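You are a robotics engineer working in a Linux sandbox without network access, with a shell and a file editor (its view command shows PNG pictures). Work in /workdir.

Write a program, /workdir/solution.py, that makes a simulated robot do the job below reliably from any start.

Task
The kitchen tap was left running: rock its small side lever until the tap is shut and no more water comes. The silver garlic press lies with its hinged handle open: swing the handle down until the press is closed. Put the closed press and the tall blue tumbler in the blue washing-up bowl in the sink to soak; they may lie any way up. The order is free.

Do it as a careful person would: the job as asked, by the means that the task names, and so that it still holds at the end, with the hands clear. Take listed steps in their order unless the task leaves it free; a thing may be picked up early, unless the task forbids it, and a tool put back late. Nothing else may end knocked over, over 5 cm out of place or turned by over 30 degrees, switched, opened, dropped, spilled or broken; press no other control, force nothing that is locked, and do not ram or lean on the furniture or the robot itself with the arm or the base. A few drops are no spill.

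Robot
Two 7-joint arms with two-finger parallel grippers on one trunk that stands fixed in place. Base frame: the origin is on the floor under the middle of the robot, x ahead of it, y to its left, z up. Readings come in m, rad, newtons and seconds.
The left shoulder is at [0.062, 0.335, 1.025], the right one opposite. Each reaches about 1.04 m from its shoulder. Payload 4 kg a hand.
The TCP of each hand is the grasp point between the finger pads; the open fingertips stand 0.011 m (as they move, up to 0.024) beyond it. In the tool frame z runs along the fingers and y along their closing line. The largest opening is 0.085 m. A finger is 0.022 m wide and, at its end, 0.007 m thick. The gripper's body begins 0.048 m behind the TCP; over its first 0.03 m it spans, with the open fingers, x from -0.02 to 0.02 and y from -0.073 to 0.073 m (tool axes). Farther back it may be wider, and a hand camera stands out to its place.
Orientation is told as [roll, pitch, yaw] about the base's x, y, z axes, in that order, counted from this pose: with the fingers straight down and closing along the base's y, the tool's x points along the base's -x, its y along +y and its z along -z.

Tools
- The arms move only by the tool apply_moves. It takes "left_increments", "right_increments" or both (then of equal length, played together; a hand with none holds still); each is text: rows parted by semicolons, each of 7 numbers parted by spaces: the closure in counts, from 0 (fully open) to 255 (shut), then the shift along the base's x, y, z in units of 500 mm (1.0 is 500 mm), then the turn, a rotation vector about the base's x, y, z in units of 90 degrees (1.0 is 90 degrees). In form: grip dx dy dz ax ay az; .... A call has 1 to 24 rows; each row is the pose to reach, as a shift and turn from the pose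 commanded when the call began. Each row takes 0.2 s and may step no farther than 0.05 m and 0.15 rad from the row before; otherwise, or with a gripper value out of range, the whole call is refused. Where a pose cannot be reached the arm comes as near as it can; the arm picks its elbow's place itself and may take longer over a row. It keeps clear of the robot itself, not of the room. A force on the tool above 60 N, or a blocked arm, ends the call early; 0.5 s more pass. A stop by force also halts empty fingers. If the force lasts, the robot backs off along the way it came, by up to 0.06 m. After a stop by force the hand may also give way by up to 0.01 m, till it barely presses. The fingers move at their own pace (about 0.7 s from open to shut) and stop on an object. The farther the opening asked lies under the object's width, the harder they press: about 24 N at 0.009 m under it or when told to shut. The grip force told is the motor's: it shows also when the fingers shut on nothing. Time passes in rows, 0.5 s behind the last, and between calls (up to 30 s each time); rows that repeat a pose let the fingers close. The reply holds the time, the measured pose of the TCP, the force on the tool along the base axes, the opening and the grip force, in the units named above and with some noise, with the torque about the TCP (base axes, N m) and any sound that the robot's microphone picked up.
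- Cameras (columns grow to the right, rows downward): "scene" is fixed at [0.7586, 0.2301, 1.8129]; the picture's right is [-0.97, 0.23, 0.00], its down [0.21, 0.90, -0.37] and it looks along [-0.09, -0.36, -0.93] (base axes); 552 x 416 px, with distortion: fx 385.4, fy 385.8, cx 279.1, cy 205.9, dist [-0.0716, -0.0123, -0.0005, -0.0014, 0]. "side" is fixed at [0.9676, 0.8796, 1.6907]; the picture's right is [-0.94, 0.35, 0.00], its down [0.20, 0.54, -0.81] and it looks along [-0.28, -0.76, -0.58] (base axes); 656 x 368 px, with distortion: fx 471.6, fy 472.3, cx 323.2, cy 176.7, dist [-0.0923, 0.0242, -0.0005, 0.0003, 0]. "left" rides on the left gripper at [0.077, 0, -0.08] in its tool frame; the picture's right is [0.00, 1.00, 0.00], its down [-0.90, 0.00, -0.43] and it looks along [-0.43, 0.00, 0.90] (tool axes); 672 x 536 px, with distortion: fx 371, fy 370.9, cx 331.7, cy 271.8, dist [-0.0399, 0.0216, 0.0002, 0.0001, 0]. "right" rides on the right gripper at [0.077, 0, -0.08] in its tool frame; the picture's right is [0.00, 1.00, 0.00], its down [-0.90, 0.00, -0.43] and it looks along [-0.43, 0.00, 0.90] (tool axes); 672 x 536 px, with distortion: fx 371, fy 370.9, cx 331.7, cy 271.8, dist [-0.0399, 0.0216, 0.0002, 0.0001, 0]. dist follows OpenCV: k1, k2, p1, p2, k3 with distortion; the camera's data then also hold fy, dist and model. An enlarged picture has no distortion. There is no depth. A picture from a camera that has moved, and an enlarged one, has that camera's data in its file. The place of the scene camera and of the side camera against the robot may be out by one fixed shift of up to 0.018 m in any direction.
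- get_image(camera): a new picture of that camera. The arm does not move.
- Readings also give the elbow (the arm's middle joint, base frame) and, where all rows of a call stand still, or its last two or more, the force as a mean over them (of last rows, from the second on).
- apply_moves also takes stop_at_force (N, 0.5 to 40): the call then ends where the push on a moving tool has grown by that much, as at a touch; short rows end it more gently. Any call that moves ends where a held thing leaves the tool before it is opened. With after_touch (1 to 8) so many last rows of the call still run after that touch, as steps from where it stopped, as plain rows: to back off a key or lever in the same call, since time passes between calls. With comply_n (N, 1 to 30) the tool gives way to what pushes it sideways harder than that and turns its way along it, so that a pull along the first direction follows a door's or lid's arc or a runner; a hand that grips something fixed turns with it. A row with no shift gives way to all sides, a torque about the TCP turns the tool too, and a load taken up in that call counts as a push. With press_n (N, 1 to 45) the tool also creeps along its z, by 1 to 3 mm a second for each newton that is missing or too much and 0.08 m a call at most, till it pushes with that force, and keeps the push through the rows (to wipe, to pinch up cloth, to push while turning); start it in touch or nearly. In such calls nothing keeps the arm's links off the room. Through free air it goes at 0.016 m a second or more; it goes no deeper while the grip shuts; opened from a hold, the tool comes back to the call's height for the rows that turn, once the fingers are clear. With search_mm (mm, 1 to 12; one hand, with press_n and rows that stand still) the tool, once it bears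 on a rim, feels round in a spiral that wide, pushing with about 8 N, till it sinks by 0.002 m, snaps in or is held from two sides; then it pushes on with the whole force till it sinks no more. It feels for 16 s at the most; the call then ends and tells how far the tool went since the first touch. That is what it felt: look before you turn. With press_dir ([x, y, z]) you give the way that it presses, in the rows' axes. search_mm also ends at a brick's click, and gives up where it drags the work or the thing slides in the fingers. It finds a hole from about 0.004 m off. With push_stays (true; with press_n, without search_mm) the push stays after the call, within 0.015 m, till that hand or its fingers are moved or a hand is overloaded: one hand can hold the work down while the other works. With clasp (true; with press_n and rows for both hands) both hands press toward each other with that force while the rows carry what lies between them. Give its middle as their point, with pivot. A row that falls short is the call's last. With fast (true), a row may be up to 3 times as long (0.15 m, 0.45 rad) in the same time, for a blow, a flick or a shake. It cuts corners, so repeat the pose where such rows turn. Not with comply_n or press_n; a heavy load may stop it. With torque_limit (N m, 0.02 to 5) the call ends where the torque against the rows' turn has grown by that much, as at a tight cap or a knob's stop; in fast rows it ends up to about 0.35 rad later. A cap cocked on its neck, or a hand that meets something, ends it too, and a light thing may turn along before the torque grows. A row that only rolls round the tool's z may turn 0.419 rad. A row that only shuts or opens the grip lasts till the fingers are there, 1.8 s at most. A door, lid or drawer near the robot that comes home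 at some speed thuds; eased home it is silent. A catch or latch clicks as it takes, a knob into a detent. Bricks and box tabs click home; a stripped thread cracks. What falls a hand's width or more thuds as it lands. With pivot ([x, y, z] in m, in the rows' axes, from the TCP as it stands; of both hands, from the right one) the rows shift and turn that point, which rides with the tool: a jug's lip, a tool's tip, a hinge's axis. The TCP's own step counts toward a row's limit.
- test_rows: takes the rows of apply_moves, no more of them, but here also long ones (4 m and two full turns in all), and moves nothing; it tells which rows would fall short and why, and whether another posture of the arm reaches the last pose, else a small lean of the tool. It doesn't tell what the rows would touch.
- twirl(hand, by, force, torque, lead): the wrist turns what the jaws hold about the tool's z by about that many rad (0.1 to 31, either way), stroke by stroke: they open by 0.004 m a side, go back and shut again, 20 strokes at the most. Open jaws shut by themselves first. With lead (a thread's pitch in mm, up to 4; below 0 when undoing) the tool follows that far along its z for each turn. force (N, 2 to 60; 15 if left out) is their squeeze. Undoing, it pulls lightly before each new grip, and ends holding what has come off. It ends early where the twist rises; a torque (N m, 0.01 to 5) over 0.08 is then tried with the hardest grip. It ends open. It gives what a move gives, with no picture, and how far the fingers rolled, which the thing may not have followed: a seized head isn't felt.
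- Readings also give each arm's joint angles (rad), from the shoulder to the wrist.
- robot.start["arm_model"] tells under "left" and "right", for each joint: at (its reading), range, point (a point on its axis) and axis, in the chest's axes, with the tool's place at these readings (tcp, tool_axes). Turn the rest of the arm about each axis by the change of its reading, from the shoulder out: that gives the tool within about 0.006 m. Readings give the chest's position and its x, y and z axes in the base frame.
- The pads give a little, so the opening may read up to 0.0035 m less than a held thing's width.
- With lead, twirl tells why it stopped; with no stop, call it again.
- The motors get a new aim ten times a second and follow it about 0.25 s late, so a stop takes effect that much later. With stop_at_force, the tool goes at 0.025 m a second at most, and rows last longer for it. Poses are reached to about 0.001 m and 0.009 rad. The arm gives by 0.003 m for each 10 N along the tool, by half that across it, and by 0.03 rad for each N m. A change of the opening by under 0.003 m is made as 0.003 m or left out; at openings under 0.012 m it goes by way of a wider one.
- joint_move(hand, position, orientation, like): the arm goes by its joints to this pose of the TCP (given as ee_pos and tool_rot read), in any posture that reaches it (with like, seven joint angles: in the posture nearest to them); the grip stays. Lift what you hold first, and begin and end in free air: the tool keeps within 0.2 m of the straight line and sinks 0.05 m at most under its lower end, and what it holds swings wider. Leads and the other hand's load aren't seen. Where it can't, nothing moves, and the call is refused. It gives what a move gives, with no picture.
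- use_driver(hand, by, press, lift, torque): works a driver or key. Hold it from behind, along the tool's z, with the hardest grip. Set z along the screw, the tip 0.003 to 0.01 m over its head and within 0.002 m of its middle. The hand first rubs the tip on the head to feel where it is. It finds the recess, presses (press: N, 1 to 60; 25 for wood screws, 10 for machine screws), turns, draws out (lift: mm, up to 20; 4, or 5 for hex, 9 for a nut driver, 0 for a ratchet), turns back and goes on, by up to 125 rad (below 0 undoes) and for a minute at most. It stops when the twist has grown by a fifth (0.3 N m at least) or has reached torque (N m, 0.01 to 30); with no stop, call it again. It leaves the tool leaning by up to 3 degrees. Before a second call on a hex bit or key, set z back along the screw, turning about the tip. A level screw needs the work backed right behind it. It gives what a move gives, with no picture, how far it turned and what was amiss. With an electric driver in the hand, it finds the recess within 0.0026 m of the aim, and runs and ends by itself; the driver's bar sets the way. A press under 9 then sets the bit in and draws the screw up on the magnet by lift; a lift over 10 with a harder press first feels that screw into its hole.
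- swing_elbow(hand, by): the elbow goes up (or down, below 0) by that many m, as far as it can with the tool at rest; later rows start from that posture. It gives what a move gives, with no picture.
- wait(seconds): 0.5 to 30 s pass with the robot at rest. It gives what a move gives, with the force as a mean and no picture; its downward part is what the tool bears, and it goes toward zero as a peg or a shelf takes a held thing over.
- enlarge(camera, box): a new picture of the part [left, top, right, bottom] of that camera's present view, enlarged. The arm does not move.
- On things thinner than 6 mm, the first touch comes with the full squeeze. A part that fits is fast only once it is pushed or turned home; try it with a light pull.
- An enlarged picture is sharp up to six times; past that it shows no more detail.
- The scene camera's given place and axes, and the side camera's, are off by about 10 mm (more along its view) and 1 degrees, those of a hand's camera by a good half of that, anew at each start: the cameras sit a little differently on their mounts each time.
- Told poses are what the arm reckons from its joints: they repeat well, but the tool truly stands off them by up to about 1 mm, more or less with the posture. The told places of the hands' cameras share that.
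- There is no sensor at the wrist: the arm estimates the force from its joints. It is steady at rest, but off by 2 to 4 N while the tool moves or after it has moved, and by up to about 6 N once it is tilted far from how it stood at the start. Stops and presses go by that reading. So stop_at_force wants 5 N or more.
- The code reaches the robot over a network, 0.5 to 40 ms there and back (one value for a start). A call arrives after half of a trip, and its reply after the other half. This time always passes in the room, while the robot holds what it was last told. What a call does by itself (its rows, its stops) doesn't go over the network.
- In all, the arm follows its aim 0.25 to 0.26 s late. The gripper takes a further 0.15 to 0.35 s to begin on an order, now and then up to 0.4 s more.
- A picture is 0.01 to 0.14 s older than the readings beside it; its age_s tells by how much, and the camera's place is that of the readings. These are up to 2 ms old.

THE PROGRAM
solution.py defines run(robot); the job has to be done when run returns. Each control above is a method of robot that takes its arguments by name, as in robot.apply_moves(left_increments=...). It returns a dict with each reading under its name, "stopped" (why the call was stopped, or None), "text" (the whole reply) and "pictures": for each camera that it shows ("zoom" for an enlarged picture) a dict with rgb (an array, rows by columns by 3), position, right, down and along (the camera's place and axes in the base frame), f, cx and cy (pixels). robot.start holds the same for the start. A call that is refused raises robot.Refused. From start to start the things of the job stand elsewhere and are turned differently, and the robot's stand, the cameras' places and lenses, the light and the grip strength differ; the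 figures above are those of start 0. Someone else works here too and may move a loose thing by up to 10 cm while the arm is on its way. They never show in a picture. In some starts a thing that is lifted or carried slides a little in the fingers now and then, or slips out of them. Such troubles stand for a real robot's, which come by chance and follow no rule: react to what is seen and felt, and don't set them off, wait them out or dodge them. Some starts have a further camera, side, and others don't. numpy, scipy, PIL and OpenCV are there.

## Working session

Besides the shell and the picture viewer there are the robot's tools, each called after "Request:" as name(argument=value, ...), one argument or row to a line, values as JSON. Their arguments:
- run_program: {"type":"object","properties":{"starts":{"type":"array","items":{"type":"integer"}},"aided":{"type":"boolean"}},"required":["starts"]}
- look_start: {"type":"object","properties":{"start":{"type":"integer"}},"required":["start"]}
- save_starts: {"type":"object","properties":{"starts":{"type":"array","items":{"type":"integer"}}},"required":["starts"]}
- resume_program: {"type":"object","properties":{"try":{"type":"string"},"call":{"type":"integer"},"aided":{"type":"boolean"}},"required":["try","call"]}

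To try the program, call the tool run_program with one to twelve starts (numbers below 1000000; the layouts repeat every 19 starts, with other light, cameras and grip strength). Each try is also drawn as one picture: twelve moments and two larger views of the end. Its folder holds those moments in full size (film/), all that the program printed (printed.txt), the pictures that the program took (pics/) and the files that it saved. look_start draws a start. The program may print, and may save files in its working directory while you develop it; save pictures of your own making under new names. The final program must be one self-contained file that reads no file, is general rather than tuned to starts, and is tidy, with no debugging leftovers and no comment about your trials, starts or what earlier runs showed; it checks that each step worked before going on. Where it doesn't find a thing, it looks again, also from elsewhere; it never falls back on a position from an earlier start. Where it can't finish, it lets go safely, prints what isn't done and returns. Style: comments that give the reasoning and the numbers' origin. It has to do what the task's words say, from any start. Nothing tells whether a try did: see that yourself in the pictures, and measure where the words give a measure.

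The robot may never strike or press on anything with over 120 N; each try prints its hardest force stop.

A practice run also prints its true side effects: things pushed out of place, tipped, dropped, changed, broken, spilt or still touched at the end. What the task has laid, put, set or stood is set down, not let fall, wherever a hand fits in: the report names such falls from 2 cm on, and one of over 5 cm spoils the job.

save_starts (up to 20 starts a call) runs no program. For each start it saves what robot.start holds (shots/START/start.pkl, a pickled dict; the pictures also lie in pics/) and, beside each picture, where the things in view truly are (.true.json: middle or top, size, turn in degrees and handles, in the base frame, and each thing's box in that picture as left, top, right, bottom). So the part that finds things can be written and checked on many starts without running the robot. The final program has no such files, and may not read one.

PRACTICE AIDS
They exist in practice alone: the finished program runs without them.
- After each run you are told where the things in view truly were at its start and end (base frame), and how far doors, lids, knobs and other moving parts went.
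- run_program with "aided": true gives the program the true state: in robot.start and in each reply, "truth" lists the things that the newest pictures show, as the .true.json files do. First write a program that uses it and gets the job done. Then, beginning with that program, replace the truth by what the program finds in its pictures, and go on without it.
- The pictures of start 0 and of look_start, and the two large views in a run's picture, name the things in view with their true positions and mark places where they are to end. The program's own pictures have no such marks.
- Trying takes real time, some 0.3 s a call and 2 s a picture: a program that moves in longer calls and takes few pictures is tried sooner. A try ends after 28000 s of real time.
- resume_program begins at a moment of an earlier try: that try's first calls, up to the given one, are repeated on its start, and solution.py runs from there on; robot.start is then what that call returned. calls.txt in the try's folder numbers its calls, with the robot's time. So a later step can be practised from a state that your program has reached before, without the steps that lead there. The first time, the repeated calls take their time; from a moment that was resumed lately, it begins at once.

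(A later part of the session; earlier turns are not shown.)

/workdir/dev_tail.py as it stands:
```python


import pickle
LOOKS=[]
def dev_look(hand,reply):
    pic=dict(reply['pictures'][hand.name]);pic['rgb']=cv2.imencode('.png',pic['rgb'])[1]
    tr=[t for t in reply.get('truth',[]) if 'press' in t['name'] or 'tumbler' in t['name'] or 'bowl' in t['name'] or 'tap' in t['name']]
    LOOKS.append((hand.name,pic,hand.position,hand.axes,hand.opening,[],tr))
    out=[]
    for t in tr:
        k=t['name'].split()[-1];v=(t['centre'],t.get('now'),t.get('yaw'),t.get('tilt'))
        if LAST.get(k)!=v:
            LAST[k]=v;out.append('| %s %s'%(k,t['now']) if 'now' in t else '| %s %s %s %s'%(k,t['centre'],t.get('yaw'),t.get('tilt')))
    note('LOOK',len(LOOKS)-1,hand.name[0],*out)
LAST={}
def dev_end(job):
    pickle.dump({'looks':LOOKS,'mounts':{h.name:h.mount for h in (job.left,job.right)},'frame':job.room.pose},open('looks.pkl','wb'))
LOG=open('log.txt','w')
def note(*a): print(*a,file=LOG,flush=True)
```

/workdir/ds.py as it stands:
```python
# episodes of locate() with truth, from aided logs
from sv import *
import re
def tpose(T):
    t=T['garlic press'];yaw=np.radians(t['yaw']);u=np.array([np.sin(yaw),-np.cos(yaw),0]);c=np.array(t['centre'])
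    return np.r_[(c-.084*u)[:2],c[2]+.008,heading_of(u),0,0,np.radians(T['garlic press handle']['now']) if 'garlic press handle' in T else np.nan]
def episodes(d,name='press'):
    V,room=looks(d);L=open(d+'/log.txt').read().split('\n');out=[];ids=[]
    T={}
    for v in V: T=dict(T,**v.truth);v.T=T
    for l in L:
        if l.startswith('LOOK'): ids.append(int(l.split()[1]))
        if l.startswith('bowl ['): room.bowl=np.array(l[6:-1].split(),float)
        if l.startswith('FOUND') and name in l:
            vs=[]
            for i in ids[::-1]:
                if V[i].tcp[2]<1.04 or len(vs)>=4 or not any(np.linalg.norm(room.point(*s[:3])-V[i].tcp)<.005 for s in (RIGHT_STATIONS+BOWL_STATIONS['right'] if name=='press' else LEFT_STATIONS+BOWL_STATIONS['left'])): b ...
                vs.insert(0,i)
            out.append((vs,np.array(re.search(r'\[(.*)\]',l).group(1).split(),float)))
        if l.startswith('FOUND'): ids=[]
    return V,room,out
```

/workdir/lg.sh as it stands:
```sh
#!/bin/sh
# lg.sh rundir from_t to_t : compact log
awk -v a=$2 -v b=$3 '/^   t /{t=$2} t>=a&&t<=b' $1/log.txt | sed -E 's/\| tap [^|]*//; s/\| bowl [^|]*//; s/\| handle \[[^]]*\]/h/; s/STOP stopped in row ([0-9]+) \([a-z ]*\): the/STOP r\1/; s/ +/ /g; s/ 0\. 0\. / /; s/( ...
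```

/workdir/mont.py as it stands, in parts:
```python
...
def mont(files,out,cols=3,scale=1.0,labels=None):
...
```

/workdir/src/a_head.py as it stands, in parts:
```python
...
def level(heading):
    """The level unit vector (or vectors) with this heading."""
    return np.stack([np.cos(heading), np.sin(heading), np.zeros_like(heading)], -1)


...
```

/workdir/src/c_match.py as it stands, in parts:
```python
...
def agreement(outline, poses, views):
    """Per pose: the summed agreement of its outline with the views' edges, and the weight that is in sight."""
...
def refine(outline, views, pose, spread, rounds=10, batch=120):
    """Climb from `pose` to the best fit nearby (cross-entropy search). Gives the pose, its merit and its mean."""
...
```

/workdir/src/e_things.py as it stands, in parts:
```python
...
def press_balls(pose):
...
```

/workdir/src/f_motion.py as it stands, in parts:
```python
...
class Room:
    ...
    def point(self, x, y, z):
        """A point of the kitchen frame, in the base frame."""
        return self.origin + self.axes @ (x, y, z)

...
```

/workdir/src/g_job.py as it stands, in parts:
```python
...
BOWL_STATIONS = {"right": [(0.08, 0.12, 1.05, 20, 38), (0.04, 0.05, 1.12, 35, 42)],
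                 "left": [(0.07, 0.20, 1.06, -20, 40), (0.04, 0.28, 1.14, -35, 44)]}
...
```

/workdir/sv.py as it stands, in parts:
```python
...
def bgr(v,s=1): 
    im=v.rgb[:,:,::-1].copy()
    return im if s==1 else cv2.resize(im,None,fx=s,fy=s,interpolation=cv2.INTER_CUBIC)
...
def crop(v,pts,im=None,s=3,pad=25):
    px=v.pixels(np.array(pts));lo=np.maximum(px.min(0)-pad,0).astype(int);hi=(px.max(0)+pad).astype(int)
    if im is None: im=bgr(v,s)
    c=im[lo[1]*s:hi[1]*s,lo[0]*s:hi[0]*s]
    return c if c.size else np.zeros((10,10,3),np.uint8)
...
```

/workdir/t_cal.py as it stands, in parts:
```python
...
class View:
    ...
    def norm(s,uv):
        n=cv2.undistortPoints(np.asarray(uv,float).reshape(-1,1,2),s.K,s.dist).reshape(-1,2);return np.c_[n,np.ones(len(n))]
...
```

```bash
cd /workdir && ./lg.sh runs/018_start2 291 330 | cut -c1-110 | head -24; ./lg.sh runs/018_start2 150 182 | cut -c1-120 | head -30; cat > t22.py <<'EOF'
from ds import *
ims=[];lab=[]
for d,ids in (('runs/018_start2',(73,74)),('runs/018_start6',(61,62)),('runs/018_start9',(43,44)),('runs/018_start11',(66,67))):
    V,room,E=episodes(d)
    if d.endswith('t2'): ids=[i for i,v in enumerate(V) if np.linalg.norm(room.point(*BOWL_STATIONS['right'][0][:3])-v.tcp)<.005][0];ids=(ids,ids+1)
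    tp=tpose(V[ids[1]].T)
    if tp[2]>.8: tp=np.r_[np.array([.784,-.037])-.084*level(np.radians(-68-90))[:2],.759,np.radians(-158),0,0,0]
    tp,sc,mean=refine(press_outline,[V[i] for i in ids],tp,(.003,.003,0,.02,0,0,0))
    for i in ids:
        v=V[i];a=np.ravel(agreement(press_outline,tp[None],[v]));ims.append(crop(v,press_balls(tp)[:,:3],bgr(v,3),3,40));lab.append('%s %d: %.2f of %d'%(d[-6:],i,a[0]/a[1],a[1]))
ims=[cv2.copyMakeBorder(i,0,max(0,700-i.shape[0]),0,max(0,480-i.shape[1]),0)[:700,:480] for i in ims]
mont(ims,'view/s.png',8,.48,lab)
EOF
python t22.py
```

```text
 t 291.5 [ 0.7918 -0.0328 0.7682] w 0.0180 [ 1. -1. 2.] [ 0.3 1.2 -0.3 0.9 0.4 0.7 -0.2] STOP r14 force on the
set down [-0.0019 -0.0006 0.0001]
 t 292.8 [ 0.792 -0.0336 0.7683] w 0.0452 [ 2. -0. 3.] [ 0.3 1.2 -0.3 0.9 0.4 0.7 -0.2] 
 t 294.7 [ 0.7561 -0.0478 0.8494] w 0.0452 [0. 0. 1.] [ 0.3 1. -0.3 1.1 0.4 0.7 -0.2] 
 t 296.0 [ 0.756 -0.0474 0.9663] w 0.0452 [ 1. -0. 0.] [ 0.3 0.9 -0.3 0.9 0.3 1. -0.1] 
 t 297.8 [ 0.7176 -0.0767 1.0495] w 0.0452 [1. 1. 4.] [ 0.4 0.5 -0. 1.3 0. 0.6 -0. ] 
LOOK 71 r | handle 0.7 | press [0.784, -0.037, 0.751] -68.0 0
bowl [ 0.7845 -0.0346]
 t 302.0 [ 0.6773 -0.1469 1.1203] w 0.0452 [0. 1. 0.] [ 0.1 0.4 -0. 1.4 -0.5 0.7 0.7] 
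LOOK 72 r
bowl [ 0.7847 -0.0354]
fit press [ 0.8648 -0.0024 0.759 -2.7593 -0.0125] 100 0.47 1
fit press [ 0.8648 -0.0027 0.759 3.5219 -0.0129] 100 0.47 1
fit press [ 0.8646 -0.0029 0.759 3.5225 0.0003] 99 0.46 1
fit press [ 0.8646 -0.003 0.759 3.5212 -0.0073] 99 0.46 1
fit press [ 0.8648 -0.0027 0.759 3.5214 -0.0309] 101 0.47 1
fit press [ 0.8644 -0.0029 0.759 3.52 -0.0384] 100 0.47 1
fit press [ 0.8647 -0.0028 0.759 3.5237 -0.0047] 99 0.46 1
 t 307.9 [ 0.5075 -0.3166 1.2004] w 0.0452 [ 1. -0. 2.] [ 0.1 1.4 0. 1.2 -0. ] 
LOOK 73 r
 t 315.2 [ 0.5085 -0.237 1.1699] w 0.0452 [0. 0. 2.] [ 0.7 0.2 -0.1 1.6 0.9 1.4 -1.7] 
LOOK 74 r
fit press [ 0.4839 -0.3266 0.924 1.5702 0.046 ] 89 0.49 1
fit press [ 0.8106 -0.1899 0.924 3.1431 0.0739] 97 0.43 0
 t 151.3 [ 0.5819 -0.4633 0.932 ] w 0.0448 [ 2. -2. 2.] [-0.1 0.8 0. 1.1 0.3 1.5 -2.3] 
LOOK 20 r
fit press [ 0.5318 -0.5196 0.924 0.8431 0. ] 39 0.68 1
 t 152.9 [ 0.5817 -0.4635 0.9328] w 0.0180 [ 1. -3. 2.] [-0.1 0.8 0. 1.1 0.3 1.5 -2.3] 
LOOK 21 r | handle -0.0 | press [0.587, -0.458, 0.916] 138.0 0
LOOK 22 l
held [ 3.4656 2.4147 -0.4742] [ 0.5522 -0.0179 0.5448] 91 0.45
 t 155.2 [ 0.5815 -0.4628 0.9659] w 0.0180 [ 0. -2. 1.] [-0.1 0.8 -0. 1. 0.4 1.6 -2.3] 
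LOOK 23 r | handle -0.0 | press [0.587, -0.457, 0.949] 138.0 0
LOOK 24 l
held [ 1.8054 -0.733 -0.2924] [-0.0312 -0.4527 -0.182 ] 83 0.41
 t 158.5 [ 0.5788 -0.4027 0.9652] w 0.0180 [ 1. -5. 2.] [ 0. 0.7 -0.1 1.2 0.5 1.4 -2.1] 
LOOK 25 r | handle -0.0 | press [0.581, -0.395, 0.948] 164.0 0
LOOK 26 l
held [-8.2549 -0.0361 26.9326] [-0.0366 -1.6621 -0.057 ] 64 0.35
 t 161.9 [ 0.5758 -0.3412 0.9663] w 0.0180 [-2. -3. -0.] [ 0.1 0.6 -0.2 1.4 0.6 1.3 -1.9] 
LOOK 27 r | handle -0.0 | press [0.574, -0.334, 0.949] -170.0 0
LOOK 28 l
held [-48.6222 0.9228 11.1143] [ -0.0286 -30.6601 -0.663 ] 111 0.57
SLID 0.089
 t 163.8 [ 0.5755 -0.3417 0.9662] w 0.0452 [-3. -3. 3.] [ 0.1 0.6 -0.2 1.4 0.6 1.3 -1.9] 
 t 165.7 [ 0.5757 -0.3411 1.0559] w 0.0452 [ 2. -1. 4.] [ 0.1 0.5 -0.2 1.3 0.5 1.5 -1.8] 
 t 171.4 [ 0.5075 -0.3163 1.2002] w 0.0452 [-1. -0. -0.] [-0.1 0. -0.1 1.4 0. 1.2 -0. ] 
LOOK 29 r | handle -0.0 | press [0.574, -0.334, 0.916] -170.0 0
 t 178.9 [ 0.5075 -0.2361 1.1704] w 0.0452 [ 1. -1. 3.] [ 0.7 0.2 -0. 1.6 0.9 1.4 -1.7] 
LOOK 30 r
fit press [ 0.5883 -0.4169 0.924 1.7457 -0.0067] 176 0.83 2
fit press [ 0.5882 -0.4193 0.924 1.7434 0.0872] 181 0.76 2
fit press [ 0.5883 -0.4169 0.924 1.7458 0.0547] 187 0.81 2
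fit press [ 0.5569 -0.238 0.924 4.8796 0.0782] 148 0.66 2
```

View /workdir/view/s.png

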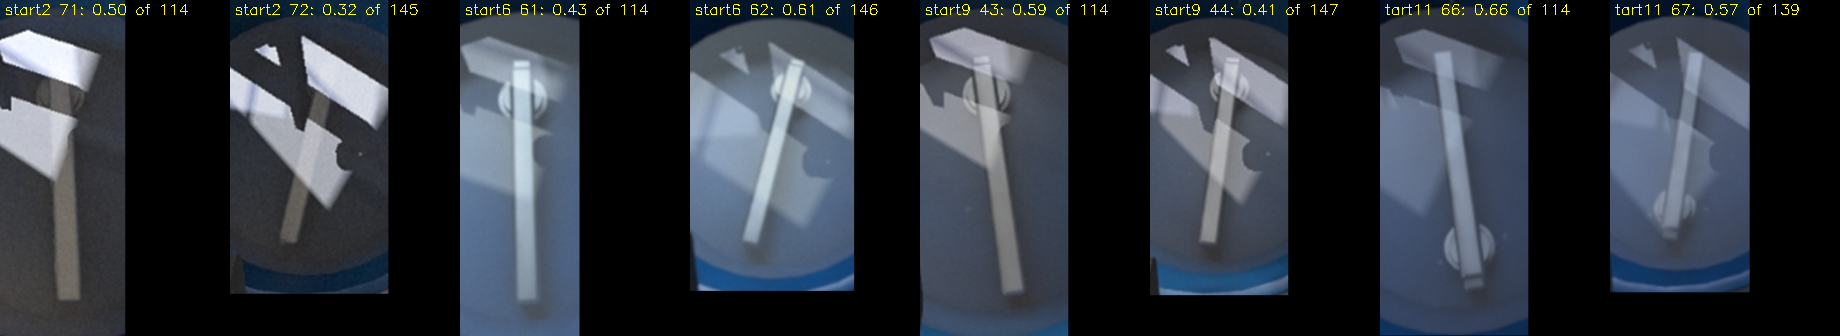

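```bash
cd /workdir && ls && wc -l src/*.py && cat build.sh && cat ed.py && cat sm.sh lg.sh
```

```text
a.txt
b.txt
base.py
build.sh
d2.py
dev.py
dev_tail.py
ds.py
dump.py
ed.py
exp_tail.py
fix0_left.npy
fix0_right.npy
held_truth.pkl
lg.sh
lk.py
m1.py
mont.py
mounts
pics
runs
shots
show.py
sm.sh
solution.py
src
src_v2
start0
sv.py
t1.py
t10.py
t11.py
t12.py
t13.py
t14.py
t15.py
t16.py
t17.py
t18.py
t19.py
t2.py
t20.py
t21.py
t22.py
t3.py
t4.py
t5.py
t6.py
t7.py
t8.py
t9.py
t_cal.py
t_geo.py
t_geo2.py
tail_survey.py
view
  121 src/a_head.py
  130 src/b_view.py
  122 src/c_match.py
   62 src/d_find.py
  220 src/e_things.py
  291 src/f_motion.py
  521 src/g_job.py
 1467 total
#!/bin/sh
# ./build.sh        development build;  ./build.sh final   without the DEV lines
if [ "$1" = final ]; then cat src/*.py | grep -v '# DEV$' > solution.py; else cat src/*.py dev_tail.py > solution.py; fi
python -c "import ast;ast.parse(open('solution.py').read())" && wc -l solution.py
def sub(path, old, new):
    path='src/'+path;s=open(path).read(); assert s.count(old)==1,(path,old[:50],s.count(old)); open(path,'w').write(s.replace(old,new))
def span(path,a,b,new):
    path='src/'+path;s=open(path).read(); i=s.index(a); j=s.index(b,i) if b else len(s); open(path,'w').write(s[:i]+new+s[j:])
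#!/bin/sh
# summary of runs: sm.sh dirs...
for d in "$@"; do echo "== $d $(cat $d/printed.txt | tail -3 | cut -c1-200)"; awk '/^   t /{t=$2} /FOUND|set down|FAIL|refus|SLID|sound|heard|ABORT|LOST/{printf "%s %s; ", t, $0} /STOP/{s=$0; sub(/.*STOP/,"",s); if (s ~ /force on the tool changed/) s="F"; printf "%s %s z%s STOP %s; ", t, substr($3,1,1), "", s}' $d/log.txt | sed -E 's/garlic //g; s/ +/ /g; s/ 0\. 0\. / /g; s/(\.[0-9]{3})[0-9]/\1/g; s/FOUND //g; s/ zs? ?STOP/ STOP/g'; echo; done
#!/bin/sh
# lg.sh rundir from_t to_t : compact log
awk -v a=$2 -v b=$3 '/^   t /{t=$2} t>=a&&t<=b' $1/log.txt | sed -E 's/\| tap [^|]*//; s/\| bowl [^|]*//; s/\| handle \[[^]]*\]/h/; s/STOP stopped in row ([0-9]+) \([a-z ]*\): the/STOP r\1/; s/ +/ /g; s/ 0\. 0\. / /; s/(right|left) //' | cut -c1-${4:-135}
```

```bash
cd /workdir && cat src/a_head.py src/b_view.py src/c_match.py
```

```text
"""Shut the kitchen tap, close the garlic press, and put the press and the tumbler in the washing-up bowl.

Outline
  1. The start pictures tell roughly where the sink is. Each hand camera then calibrates its own mount on
     the speckled worktop, and the edges of the sink fix the kitchen's place to about a millimetre.
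  2. Every thing is found by laying a model of its outline over the edges in the pictures.
  3. The tap comes first, so that nothing has to pass through running water; then the press, because the
     tall tumbler would stand in the gripper's way in the bowl; then the tumbler.
  4. Loose things may be moved or may slip. So each approach is made in stages with a look at each, every
     contact is made under a force stop, and a step that has gone wrong starts again from a fresh search.

Lengths are in metres, angles in radians and forces in newtons.
"""
import itertools
from collections import namedtuple
from functools import cached_property, partial

import cv2
import numpy as np
from scipy.optimize import least_squares
from scipy.spatial.transform import Rotation

np.set_printoptions(precision=4, suppress=True, linewidth=200)  # DEV
def note(*a): print(*a)  # DEV
X, Y, Z = np.eye(3)
DEG = np.pi / 180

# ---------------------------------------------------------------------------------------------------------
# The kitchen and the things in it, as measured in calibrated hand-camera pictures.
# The kitchen frame has its origin on the floor under the near right corner of the sink's basin; x runs
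# toward the wall, y along the worktop to the left. Where that frame lies is found anew in every run.
# ---------------------------------------------------------------------------------------------------------
WORKTOP_Z = 0.903
SINK_Z = 0.906                                  # the steel plate round the basin
BASIN_Z = 0.733
BASIN = (0.0, 0.294, 0.0, 0.463)                # x from, x to, y from, y to
PLATE = (-0.037, 0.373, -0.077, 1.07)
WORKTOP = (-0.161, 0.42, -0.323, 1.6)
TAP_PIVOT = np.array([0.338, 0.006, 0.938])     # the lever turns about the kitchen's y through this point
LEVER_LENGTH, LEVER_RADIUS = 0.078, 0.008       # the length is taken square to the pivot's axis
LEVER_SPLAY = -0.245                            # the rod also leans to the right, by this much per length
LEVER_SHUT = 31.5 * DEG                         # its slope when shut; it opens upward, by 40 degrees at most
NOZZLE = np.array([0.236, 0.185, 1.112])

BOWL_RIM_Z, BOWL_FLOOR_Z = 0.864, 0.738
BOWL_RIM_R, BOWL_MOUTH_R, BOWL_FLOOR_R = 0.139, 0.131, 0.100
TUMBLER_HEIGHT, TUMBLER_RIM_R, TUMBLER_MIDDLE_R, TUMBLER_FOOT_R = 0.200, 0.035, 0.032, 0.029

# The press in its own frame: origin at the hinge, x along the lower handle, z up when it lies on its feet.
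PRESS_LENGTH = 0.173
PRESS_HINGE_Z = 0.021                           # above what it lies on
PRESS_TOP = 0.012                               # the back of the upper handle, from the line through the hinge
PRESS_LOWER_Z = 0.011                           # the middle of the lower handle, likewise
PRESS_POST = 0.004                              # the post round the hinge reaches this far up, ahead and behind
PRESS_CUP_X, PRESS_CUP_Z, PRESS_CUP_R = 0.024, 0.0135, 0.018
HANDLE_WIDTH, HANDLE_THICKNESS = 0.017, 0.008


class Unfinished(Exception):
    """A step can't be completed; the message says why."""


# ---------------------------------------------------------------------------------------------------------
# Geometry
# ---------------------------------------------------------------------------------------------------------
def unit(v):
    return v / np.maximum(np.linalg.norm(v, axis=-1, keepdims=True), 1e-9)


def dot(a, b):
    return (a * b).sum(-1, keepdims=True)


def turn(rotvec):
    """The matrix of a rotation vector."""
    return cv2.Rodrigues(np.asarray(rotvec, float))[0]


def rotvec(matrix):
    return Rotation.from_matrix(matrix).as_rotvec()


def level(heading):
    """The level unit vector (or vectors) with this heading."""
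    return np.stack([np.cos(heading), np.sin(heading), np.zeros_like(heading)], -1)


def heading_of(v):
    return np.arctan2(v[1], v[0])


def spaced(a, b, gap):
    """Points from a to b, at most `gap` apart."""
    a, b = np.asarray(a, float), np.asarray(b, float)
    return np.linspace(a, b, int(np.ceil(np.linalg.norm(b - a) / gap)) + 1)


def balls(a, b, radius):
    """A rod as overlapping balls, rows of (x, y, z, radius)."""
    centres = spaced(a, b, radius * 0.8)
    return np.c_[centres, np.full(len(centres), radius)]


def placed(cloud, position, axes):
    """Balls given in a frame of their own, in the base frame."""
    return np.c_[position + cloud[:, :3] @ axes.T, cloud[:, 3]]


def tool(heading, tilt, twist=0.0):
    """Tool axes with the fingers swung by `tilt` from straight down toward `heading`, and twisted about themselves.

    Untwisted they close level, and the hand camera is on the far side: the last joint is then in mid-range.
    """
    return turn(heading * Z) @ turn(-tilt * Y) @ np.diag([1.0, -1.0, -1.0]) @ turn(twist * Z)


def tool_angles(axes):
    """The heading, tilt and twist of these tool axes."""
    return np.array([heading_of(axes[:, 2]), np.arccos(-axes[2, 2]), np.arctan2(-axes[2, 1], axes[2, 0])])


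# ---------------------------------------------------------------------------------------------------------
# Pictures
# ---------------------------------------------------------------------------------------------------------
def edge_field(rgb, seen):
    """Per pixel, the direction of the edge there as (cos, sin) of twice its angle, shrunk to 0 where flat.

    Only direction counts, not contrast or its sign: that holds in any light, and for a silver thing that
    is now lighter and now darker than the speckles behind it. On speckles alone it averages to zero.
    """
    image = cv2.GaussianBlur(np.sqrt(rgb.astype(np.float32) + 4), (0, 0), 0.9)
    gx, gy = cv2.Sobel(image, -1, 1, 0), cv2.Sobel(image, -1, 0, 1)
    xx, yy, xy = (gx * gx).sum(2), (gy * gy).sum(2), (gx * gy).sum(2)
    energy = xx + yy
    grain = np.percentile(energy[seen], 25) if seen.any() else 0.0
    # Mixing in the surroundings' energy makes the field peak on the edge itself rather than on its flanks.
    scale = seen / (0.8 * energy + 0.2 * cv2.GaussianBlur(energy, (0, 0), 2.5) + 3 * grain + 0.3)
    return np.dstack([(yy - xx) * scale, -2 * xy * scale]).astype(np.float32)


class View:
    """A picture with its camera. `hidden` holds clouds of points (the own fingers) that block the view."""

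    def __init__(self, picture, mount=np.zeros(6), hidden=()):
        self.rgb = picture["rgb"]
        self.focal = np.array([picture["f"], picture.get("fy", picture["f"])])
        self.centre = np.array([picture["cx"], picture["cy"]])
        self.dist = np.array(picture.get("dist", np.zeros(5)), float)
        self.told_position = np.array(picture["position"], float)
        self.told_axes = Rotation.from_matrix(np.c_[picture["right"], picture["down"], picture["along"]]).as_matrix()
        self.hidden = hidden
        self.remount(mount)

    def remount(self, mount):
        """Apply a correction of the camera's mount: a shift and a rotation vector, in the camera's axes."""
        self.position = self.told_position + self.told_axes @ mount[:3]
        self.axes = self.told_axes @ turn(mount[3:])

    def pixels(self, points):
        local = (points - self.position) @ self.axes
        depth = np.maximum(local[..., 2], 1e-3)
        x, y = local[..., 0] / depth, local[..., 1] / depth
        r2 = np.minimum(x * x + y * y, 1.6)     # beyond the picture's corners the polynomial would fold back
        k1, k2, p1, p2, k3 = self.dist
        gain = 1 + r2 * (k1 + r2 * (k2 + r2 * k3)) + 2 * (p1 * np.clip(y, -2, 2) + p2 * np.clip(x, -2, 2))
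        return np.stack([x * gain + p2 * r2, y * gain + p1 * r2], -1) * self.focal + self.centre

    def sample(self, image, pixels):
        """Values of `image` at an array of rows of pixels; zero outside it."""
        return cv2.remap(image, np.clip(pixels, -9, 9999).astype(np.float32), None, cv2.INTER_LINEAR)

    @cached_property
    def seen(self):
        mask = np.ones(self.rgb.shape[:2], np.uint8)
        for cloud in self.hidden:
            cv2.fillConvexPoly(mask, cv2.convexHull(np.clip(self.pixels(cloud), -4e3, 4e3).astype(np.int32)), 0)
        return cv2.erode(mask, np.ones((7, 7), np.uint8), borderValue=0) > 0

    @cached_property
    def edges(self):
        return np.dstack([edge_field(self.rgb, self.seen), self.seen.astype(np.float32)])

    def from_above(self, grid):
        """The picture redrawn on a grid of points, and which of them it shows."""
        pixels = self.pixels(grid)
        return self.sample(self.rgb, pixels), self.sample(self.seen.astype(np.float32), pixels) > 0.99

    def share(self, test, points):
        """How many of the points show a colour that passes `test`, and how many are in sight."""
        pixels = self.pixels(points)[None]
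        shown = self.sample(self.seen.astype(np.float32), pixels)[0] > 0.99
        return test(*(self.sample(self.rgb, pixels)[0, shown].T + 1.0)).sum(), shown.sum()


def plane_grid(area, z, step):
    """Points of a level plane; rows run along y and columns along x, so that no mirroring comes in."""
    x, y = np.meshgrid(np.arange(area[0], area[1], step), np.arange(area[2], area[3], step))
    return np.dstack([x, y, np.full_like(x, z)])


def calibrate(views, area):
    """The correction of a hand camera's mount under which all views agree on the worktop's speckles.

    The told mount is off by up to about a centimetre, more than the fingers clear the tumbler by.
    Returns None if the views share too little or still disagree.
    """
    step = 0.001                                # about one pixel of the hand camera at survey height
    grid = plane_grid(area, WORKTOP_Z, step)
    sift, features = cv2.SIFT_create(6000, contrastThreshold=0.03), []
    for view in views:
        rgb, seen = view.from_above(grid)
        grey = np.log(rgb.mean(2) + 8).astype(np.float32)
        grey = np.clip(128 + 200 * (grey - cv2.GaussianBlur(grey, (0, 0), 10)), 0, 255).astype(np.uint8)
        keys, codes = sift.detectAndCompute(grey, cv2.erode(seen.astype(np.uint8), np.ones((9, 9), np.uint8)))
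        if len(keys) > 30:
            # OpenCV's SIFT reports its points a quarter of a pixel too far right and down.
            points = grid[0, 0] + step * np.array([(k.pt[0] - 0.25, k.pt[1] - 0.25, 0) for k in keys])
            features.append((view, points, codes))

    pairs = []
    for (a, points_a, codes_a), (b, points_b, codes_b) in itertools.combinations(features, 2):
        matches = [(m.queryIdx, m.trainIdx) for m, n in cv2.BFMatcher().knnMatch(codes_a, codes_b, k=2)
                   if m.distance < 0.75 * n.distance
                   and np.linalg.norm(points_a[m.queryIdx] - points_b[m.trainIdx]) < 0.06]
        if len(matches) < 30:
            continue
        on_a, on_b = points_a[[m[0] for m in matches]], points_b[[m[1] for m in matches]]
        # Only points that truly lie in the worktop's plane share one homography.
        good = cv2.findHomography(on_a[:, :2] / step, on_b[:, :2] / step, cv2.RANSAC, 0.8)[1].ravel() > 0
        if good.sum() >= 30:
            pairs.append([(view, (on[good] - view.position) @ view.axes) for view, on in ((a, on_a), (b, on_b))])
    if len(pairs) < 3:
        return None

    def misses(mount):
        """Per pair of views, how far apart their rays meet the worktop, weighted so that pairs count alike."""
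        result = []
        for pair in pairs:
            hits = []
            for view, rays in pair:
                view.remount(mount)
                rays = rays @ view.axes.T
                hits.append(view.position + rays * (WORKTOP_Z - view.position[2]) / rays[:, 2:])
            result.append((hits[0] - hits[1]).ravel() / np.sqrt(len(rays) * len(pairs)))
        return np.concatenate(result)

    # The faint pull toward zero only settles directions that the views leave open.
    mount = least_squares(lambda m: np.r_[misses(m), 0.004 * m], np.zeros(6), x_scale=0.001).x
    return mount if np.linalg.norm(misses(mount)) < 0.0015 else None


# ---------------------------------------------------------------------------------------------------------
# Matching outlines to pictures
# An outline is a function of (poses, eye): for each of n poses, seen from the point `eye`, it gives m points
# on the thing's edges (n, m, 3), the edges' directions there (n, m, 3) and weights (n, m).
# ---------------------------------------------------------------------------------------------------------
def join(parts):
    """One outline from several (points, directions, weights), each with its entries broadcast."""
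    parts = [(p, np.broadcast_to(d, p.shape), np.broadcast_to(w, p.shape[:2])) for p, d, w in parts]
    return [np.concatenate(column, 1) for column in zip(*parts)]


def line(a, b, count, weight=1.0):
    """A straight edge; a and b are (n, 3)."""
    share = ((np.arange(count) + 0.5) / count)[:, None]
    return a[:, None] + share * (b - a)[:, None], unit(b - a)[:, None], weight


def circle(centre, axis, radius, count, weight=1.0):
    first = unit(np.cross(axis, [0.3, 0.5, 0.1]))[..., None, :]
    second = np.cross(np.asarray(axis)[..., None, :], first)
    angle = np.linspace(0, 2 * np.pi, count, endpoint=False)[:, None]
    return (centre[:, None] + radius * (first * np.cos(angle) + second * np.sin(angle)),
            second * np.cos(angle) - first * np.sin(angle), weight)


def flanks(a, b, radius_a, radius_b, eye, count, weight=1.0):
    """The two sides of a round rod or slim cone from a to b, as seen from `eye`."""
    axis = unit(b - a)
    toward = eye - a - axis * ((eye - a) * axis).sum(1, keepdims=True)
    lean = np.minimum(radius_a / np.linalg.norm(toward, axis=1, keepdims=True), 1.0)
    normals = [unit(toward) * lean + side * np.cross(axis, unit(toward)) * np.sqrt(1 - lean ** 2) for side in (1, -1)]
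    return [line(a + radius_a * n, b + radius_b * n, count, weight) for n in normals]


def agreement(outline, poses, views):
    """Per pose: the summed agreement of its outline with the views' edges, and the weight that is in sight."""
    total, sight = np.zeros(len(poses)), np.zeros(len(poses))
    for view in views:
        points, directions, weights = outline(poses, view.position)
        pixels = view.pixels(points)
        run = unit(view.pixels(points + 0.001 * directions) - pixels)
        field = view.sample(view.edges, pixels)
        along = field[..., 0] * (run[..., 0] ** 2 - run[..., 1] ** 2) + field[..., 1] * 2 * run[..., 0] * run[..., 1]
        # A negative weight marks a place where an edge would speak against the pose; lack of one proves nothing.
        total += (weights * np.where(weights < 0, np.maximum(along, 0), along)).sum(1)
        sight += (np.maximum(weights, 0) * field[..., 2]).sum(1)
    return total, sight


def merit(total, sight):
    """What ranks poses. Edges that are due but missing count against one, or showing more outline would pay."""
    return total - 0.35 * sight


def refine(outline, views, pose, spread, rounds=10, batch=120):
    """Climb from `pose` to the best fit nearby (cross-entropy search). Gives the pose, its merit and its mean."""
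    random = np.random.default_rng(0)
    best, spread = np.array(pose, float), np.array(spread, float)
    for _ in range(rounds):
        poses = best + spread * random.standard_normal((batch, len(best))) * random.random((batch, 1)) * 1.7
        poses[0] = best
        total, sight = agreement(outline, poses, views)
        order = np.argsort(-merit(total, sight))
        best = poses[order[0]]
        spread = 0.5 * spread + 0.5 * np.sqrt(np.mean((poses[order[:batch // 10]] - best) ** 2, 0))
    return best, merit(total, sight)[order[0]], total[order[0]] / max(sight[order[0]], 1.0)


def ranked(outline, poses, views):
    return poses[np.argsort(-merit(*agreement(outline, poses, views)))]


def best_of(outline, poses, views):
    """Of the poses that aren't None, the one that agrees best; None if there is none."""
    poses = np.array([pose for pose in poses if pose is not None])
    return ranked(outline, poses, views)[0] if len(poses) else None


def witnesses(outline, pose, views):
    """How many of the views bear the pose out by themselves, each with half of the outline in sight.

    The true things agree by 0.55 or more; look-alikes such as mugs and the worktop's trim by up to 0.46.
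    """
    count = 0
    for view in views:
        (total,), (sight,) = agreement(outline, pose[None], [view])
        count += total > 0.48 * sight and sight > 0.5 * np.maximum(outline(pose[None], view.position)[2], 0).sum()
    return count


def sweep(view, figure, z, area, headings, step, count):
    """The best places (score, x, y, heading) of a flat figure at height z, all over `area`.

    The figure is an outline about the origin. Seen from above it looks the same everywhere, so one
    correlation per heading tries all places.
    """
    points, directions, weights = (part[0] for part in figure)
    reach = int(np.linalg.norm(points, axis=1).max() / step) + 2
    grid = plane_grid(np.array(area) + reach * step * np.array([-1, 1, -1, 1]), z, step)
    field = edge_field(*view.from_above(grid))
    best, best_heading = np.full(grid.shape[:2], -1.0, np.float32), np.zeros(grid.shape[:2])
    for heading in headings:
        spin = turn(heading * Z)
        column, row = (np.round(points @ spin.T / step).astype(int)[:, :2] + reach).T
        angle = 2 * heading_of((directions @ spin.T).T)
        score = 0
        for channel, part in enumerate((np.cos(angle), np.sin(angle))):
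            kernel = np.zeros((2 * reach + 1, 2 * reach + 1), np.float32)
            np.add.at(kernel, (row, column), weights * part / weights[weights > 0].sum())
            score = score + cv2.filter2D(field[..., channel], -1, kernel, borderType=cv2.BORDER_CONSTANT)
        best_heading[score > best] = heading
        best = np.maximum(best, score)
    best, best_heading, grid = (a[reach:-reach, reach:-reach] for a in (best, best_heading, grid))
    found, apart = [], int(0.012 / step)
    for _ in range(count):
        row, column = np.unravel_index(best.argmax(), best.shape)
        if best[row, column] > 0.1:
            found.append((best[row, column], *grid[row, column, :2], best_heading[row, column]))
        best[max(row - apart, 0):row + apart + 1, max(column - apart, 0):column + apart + 1] = -1
    return found
```

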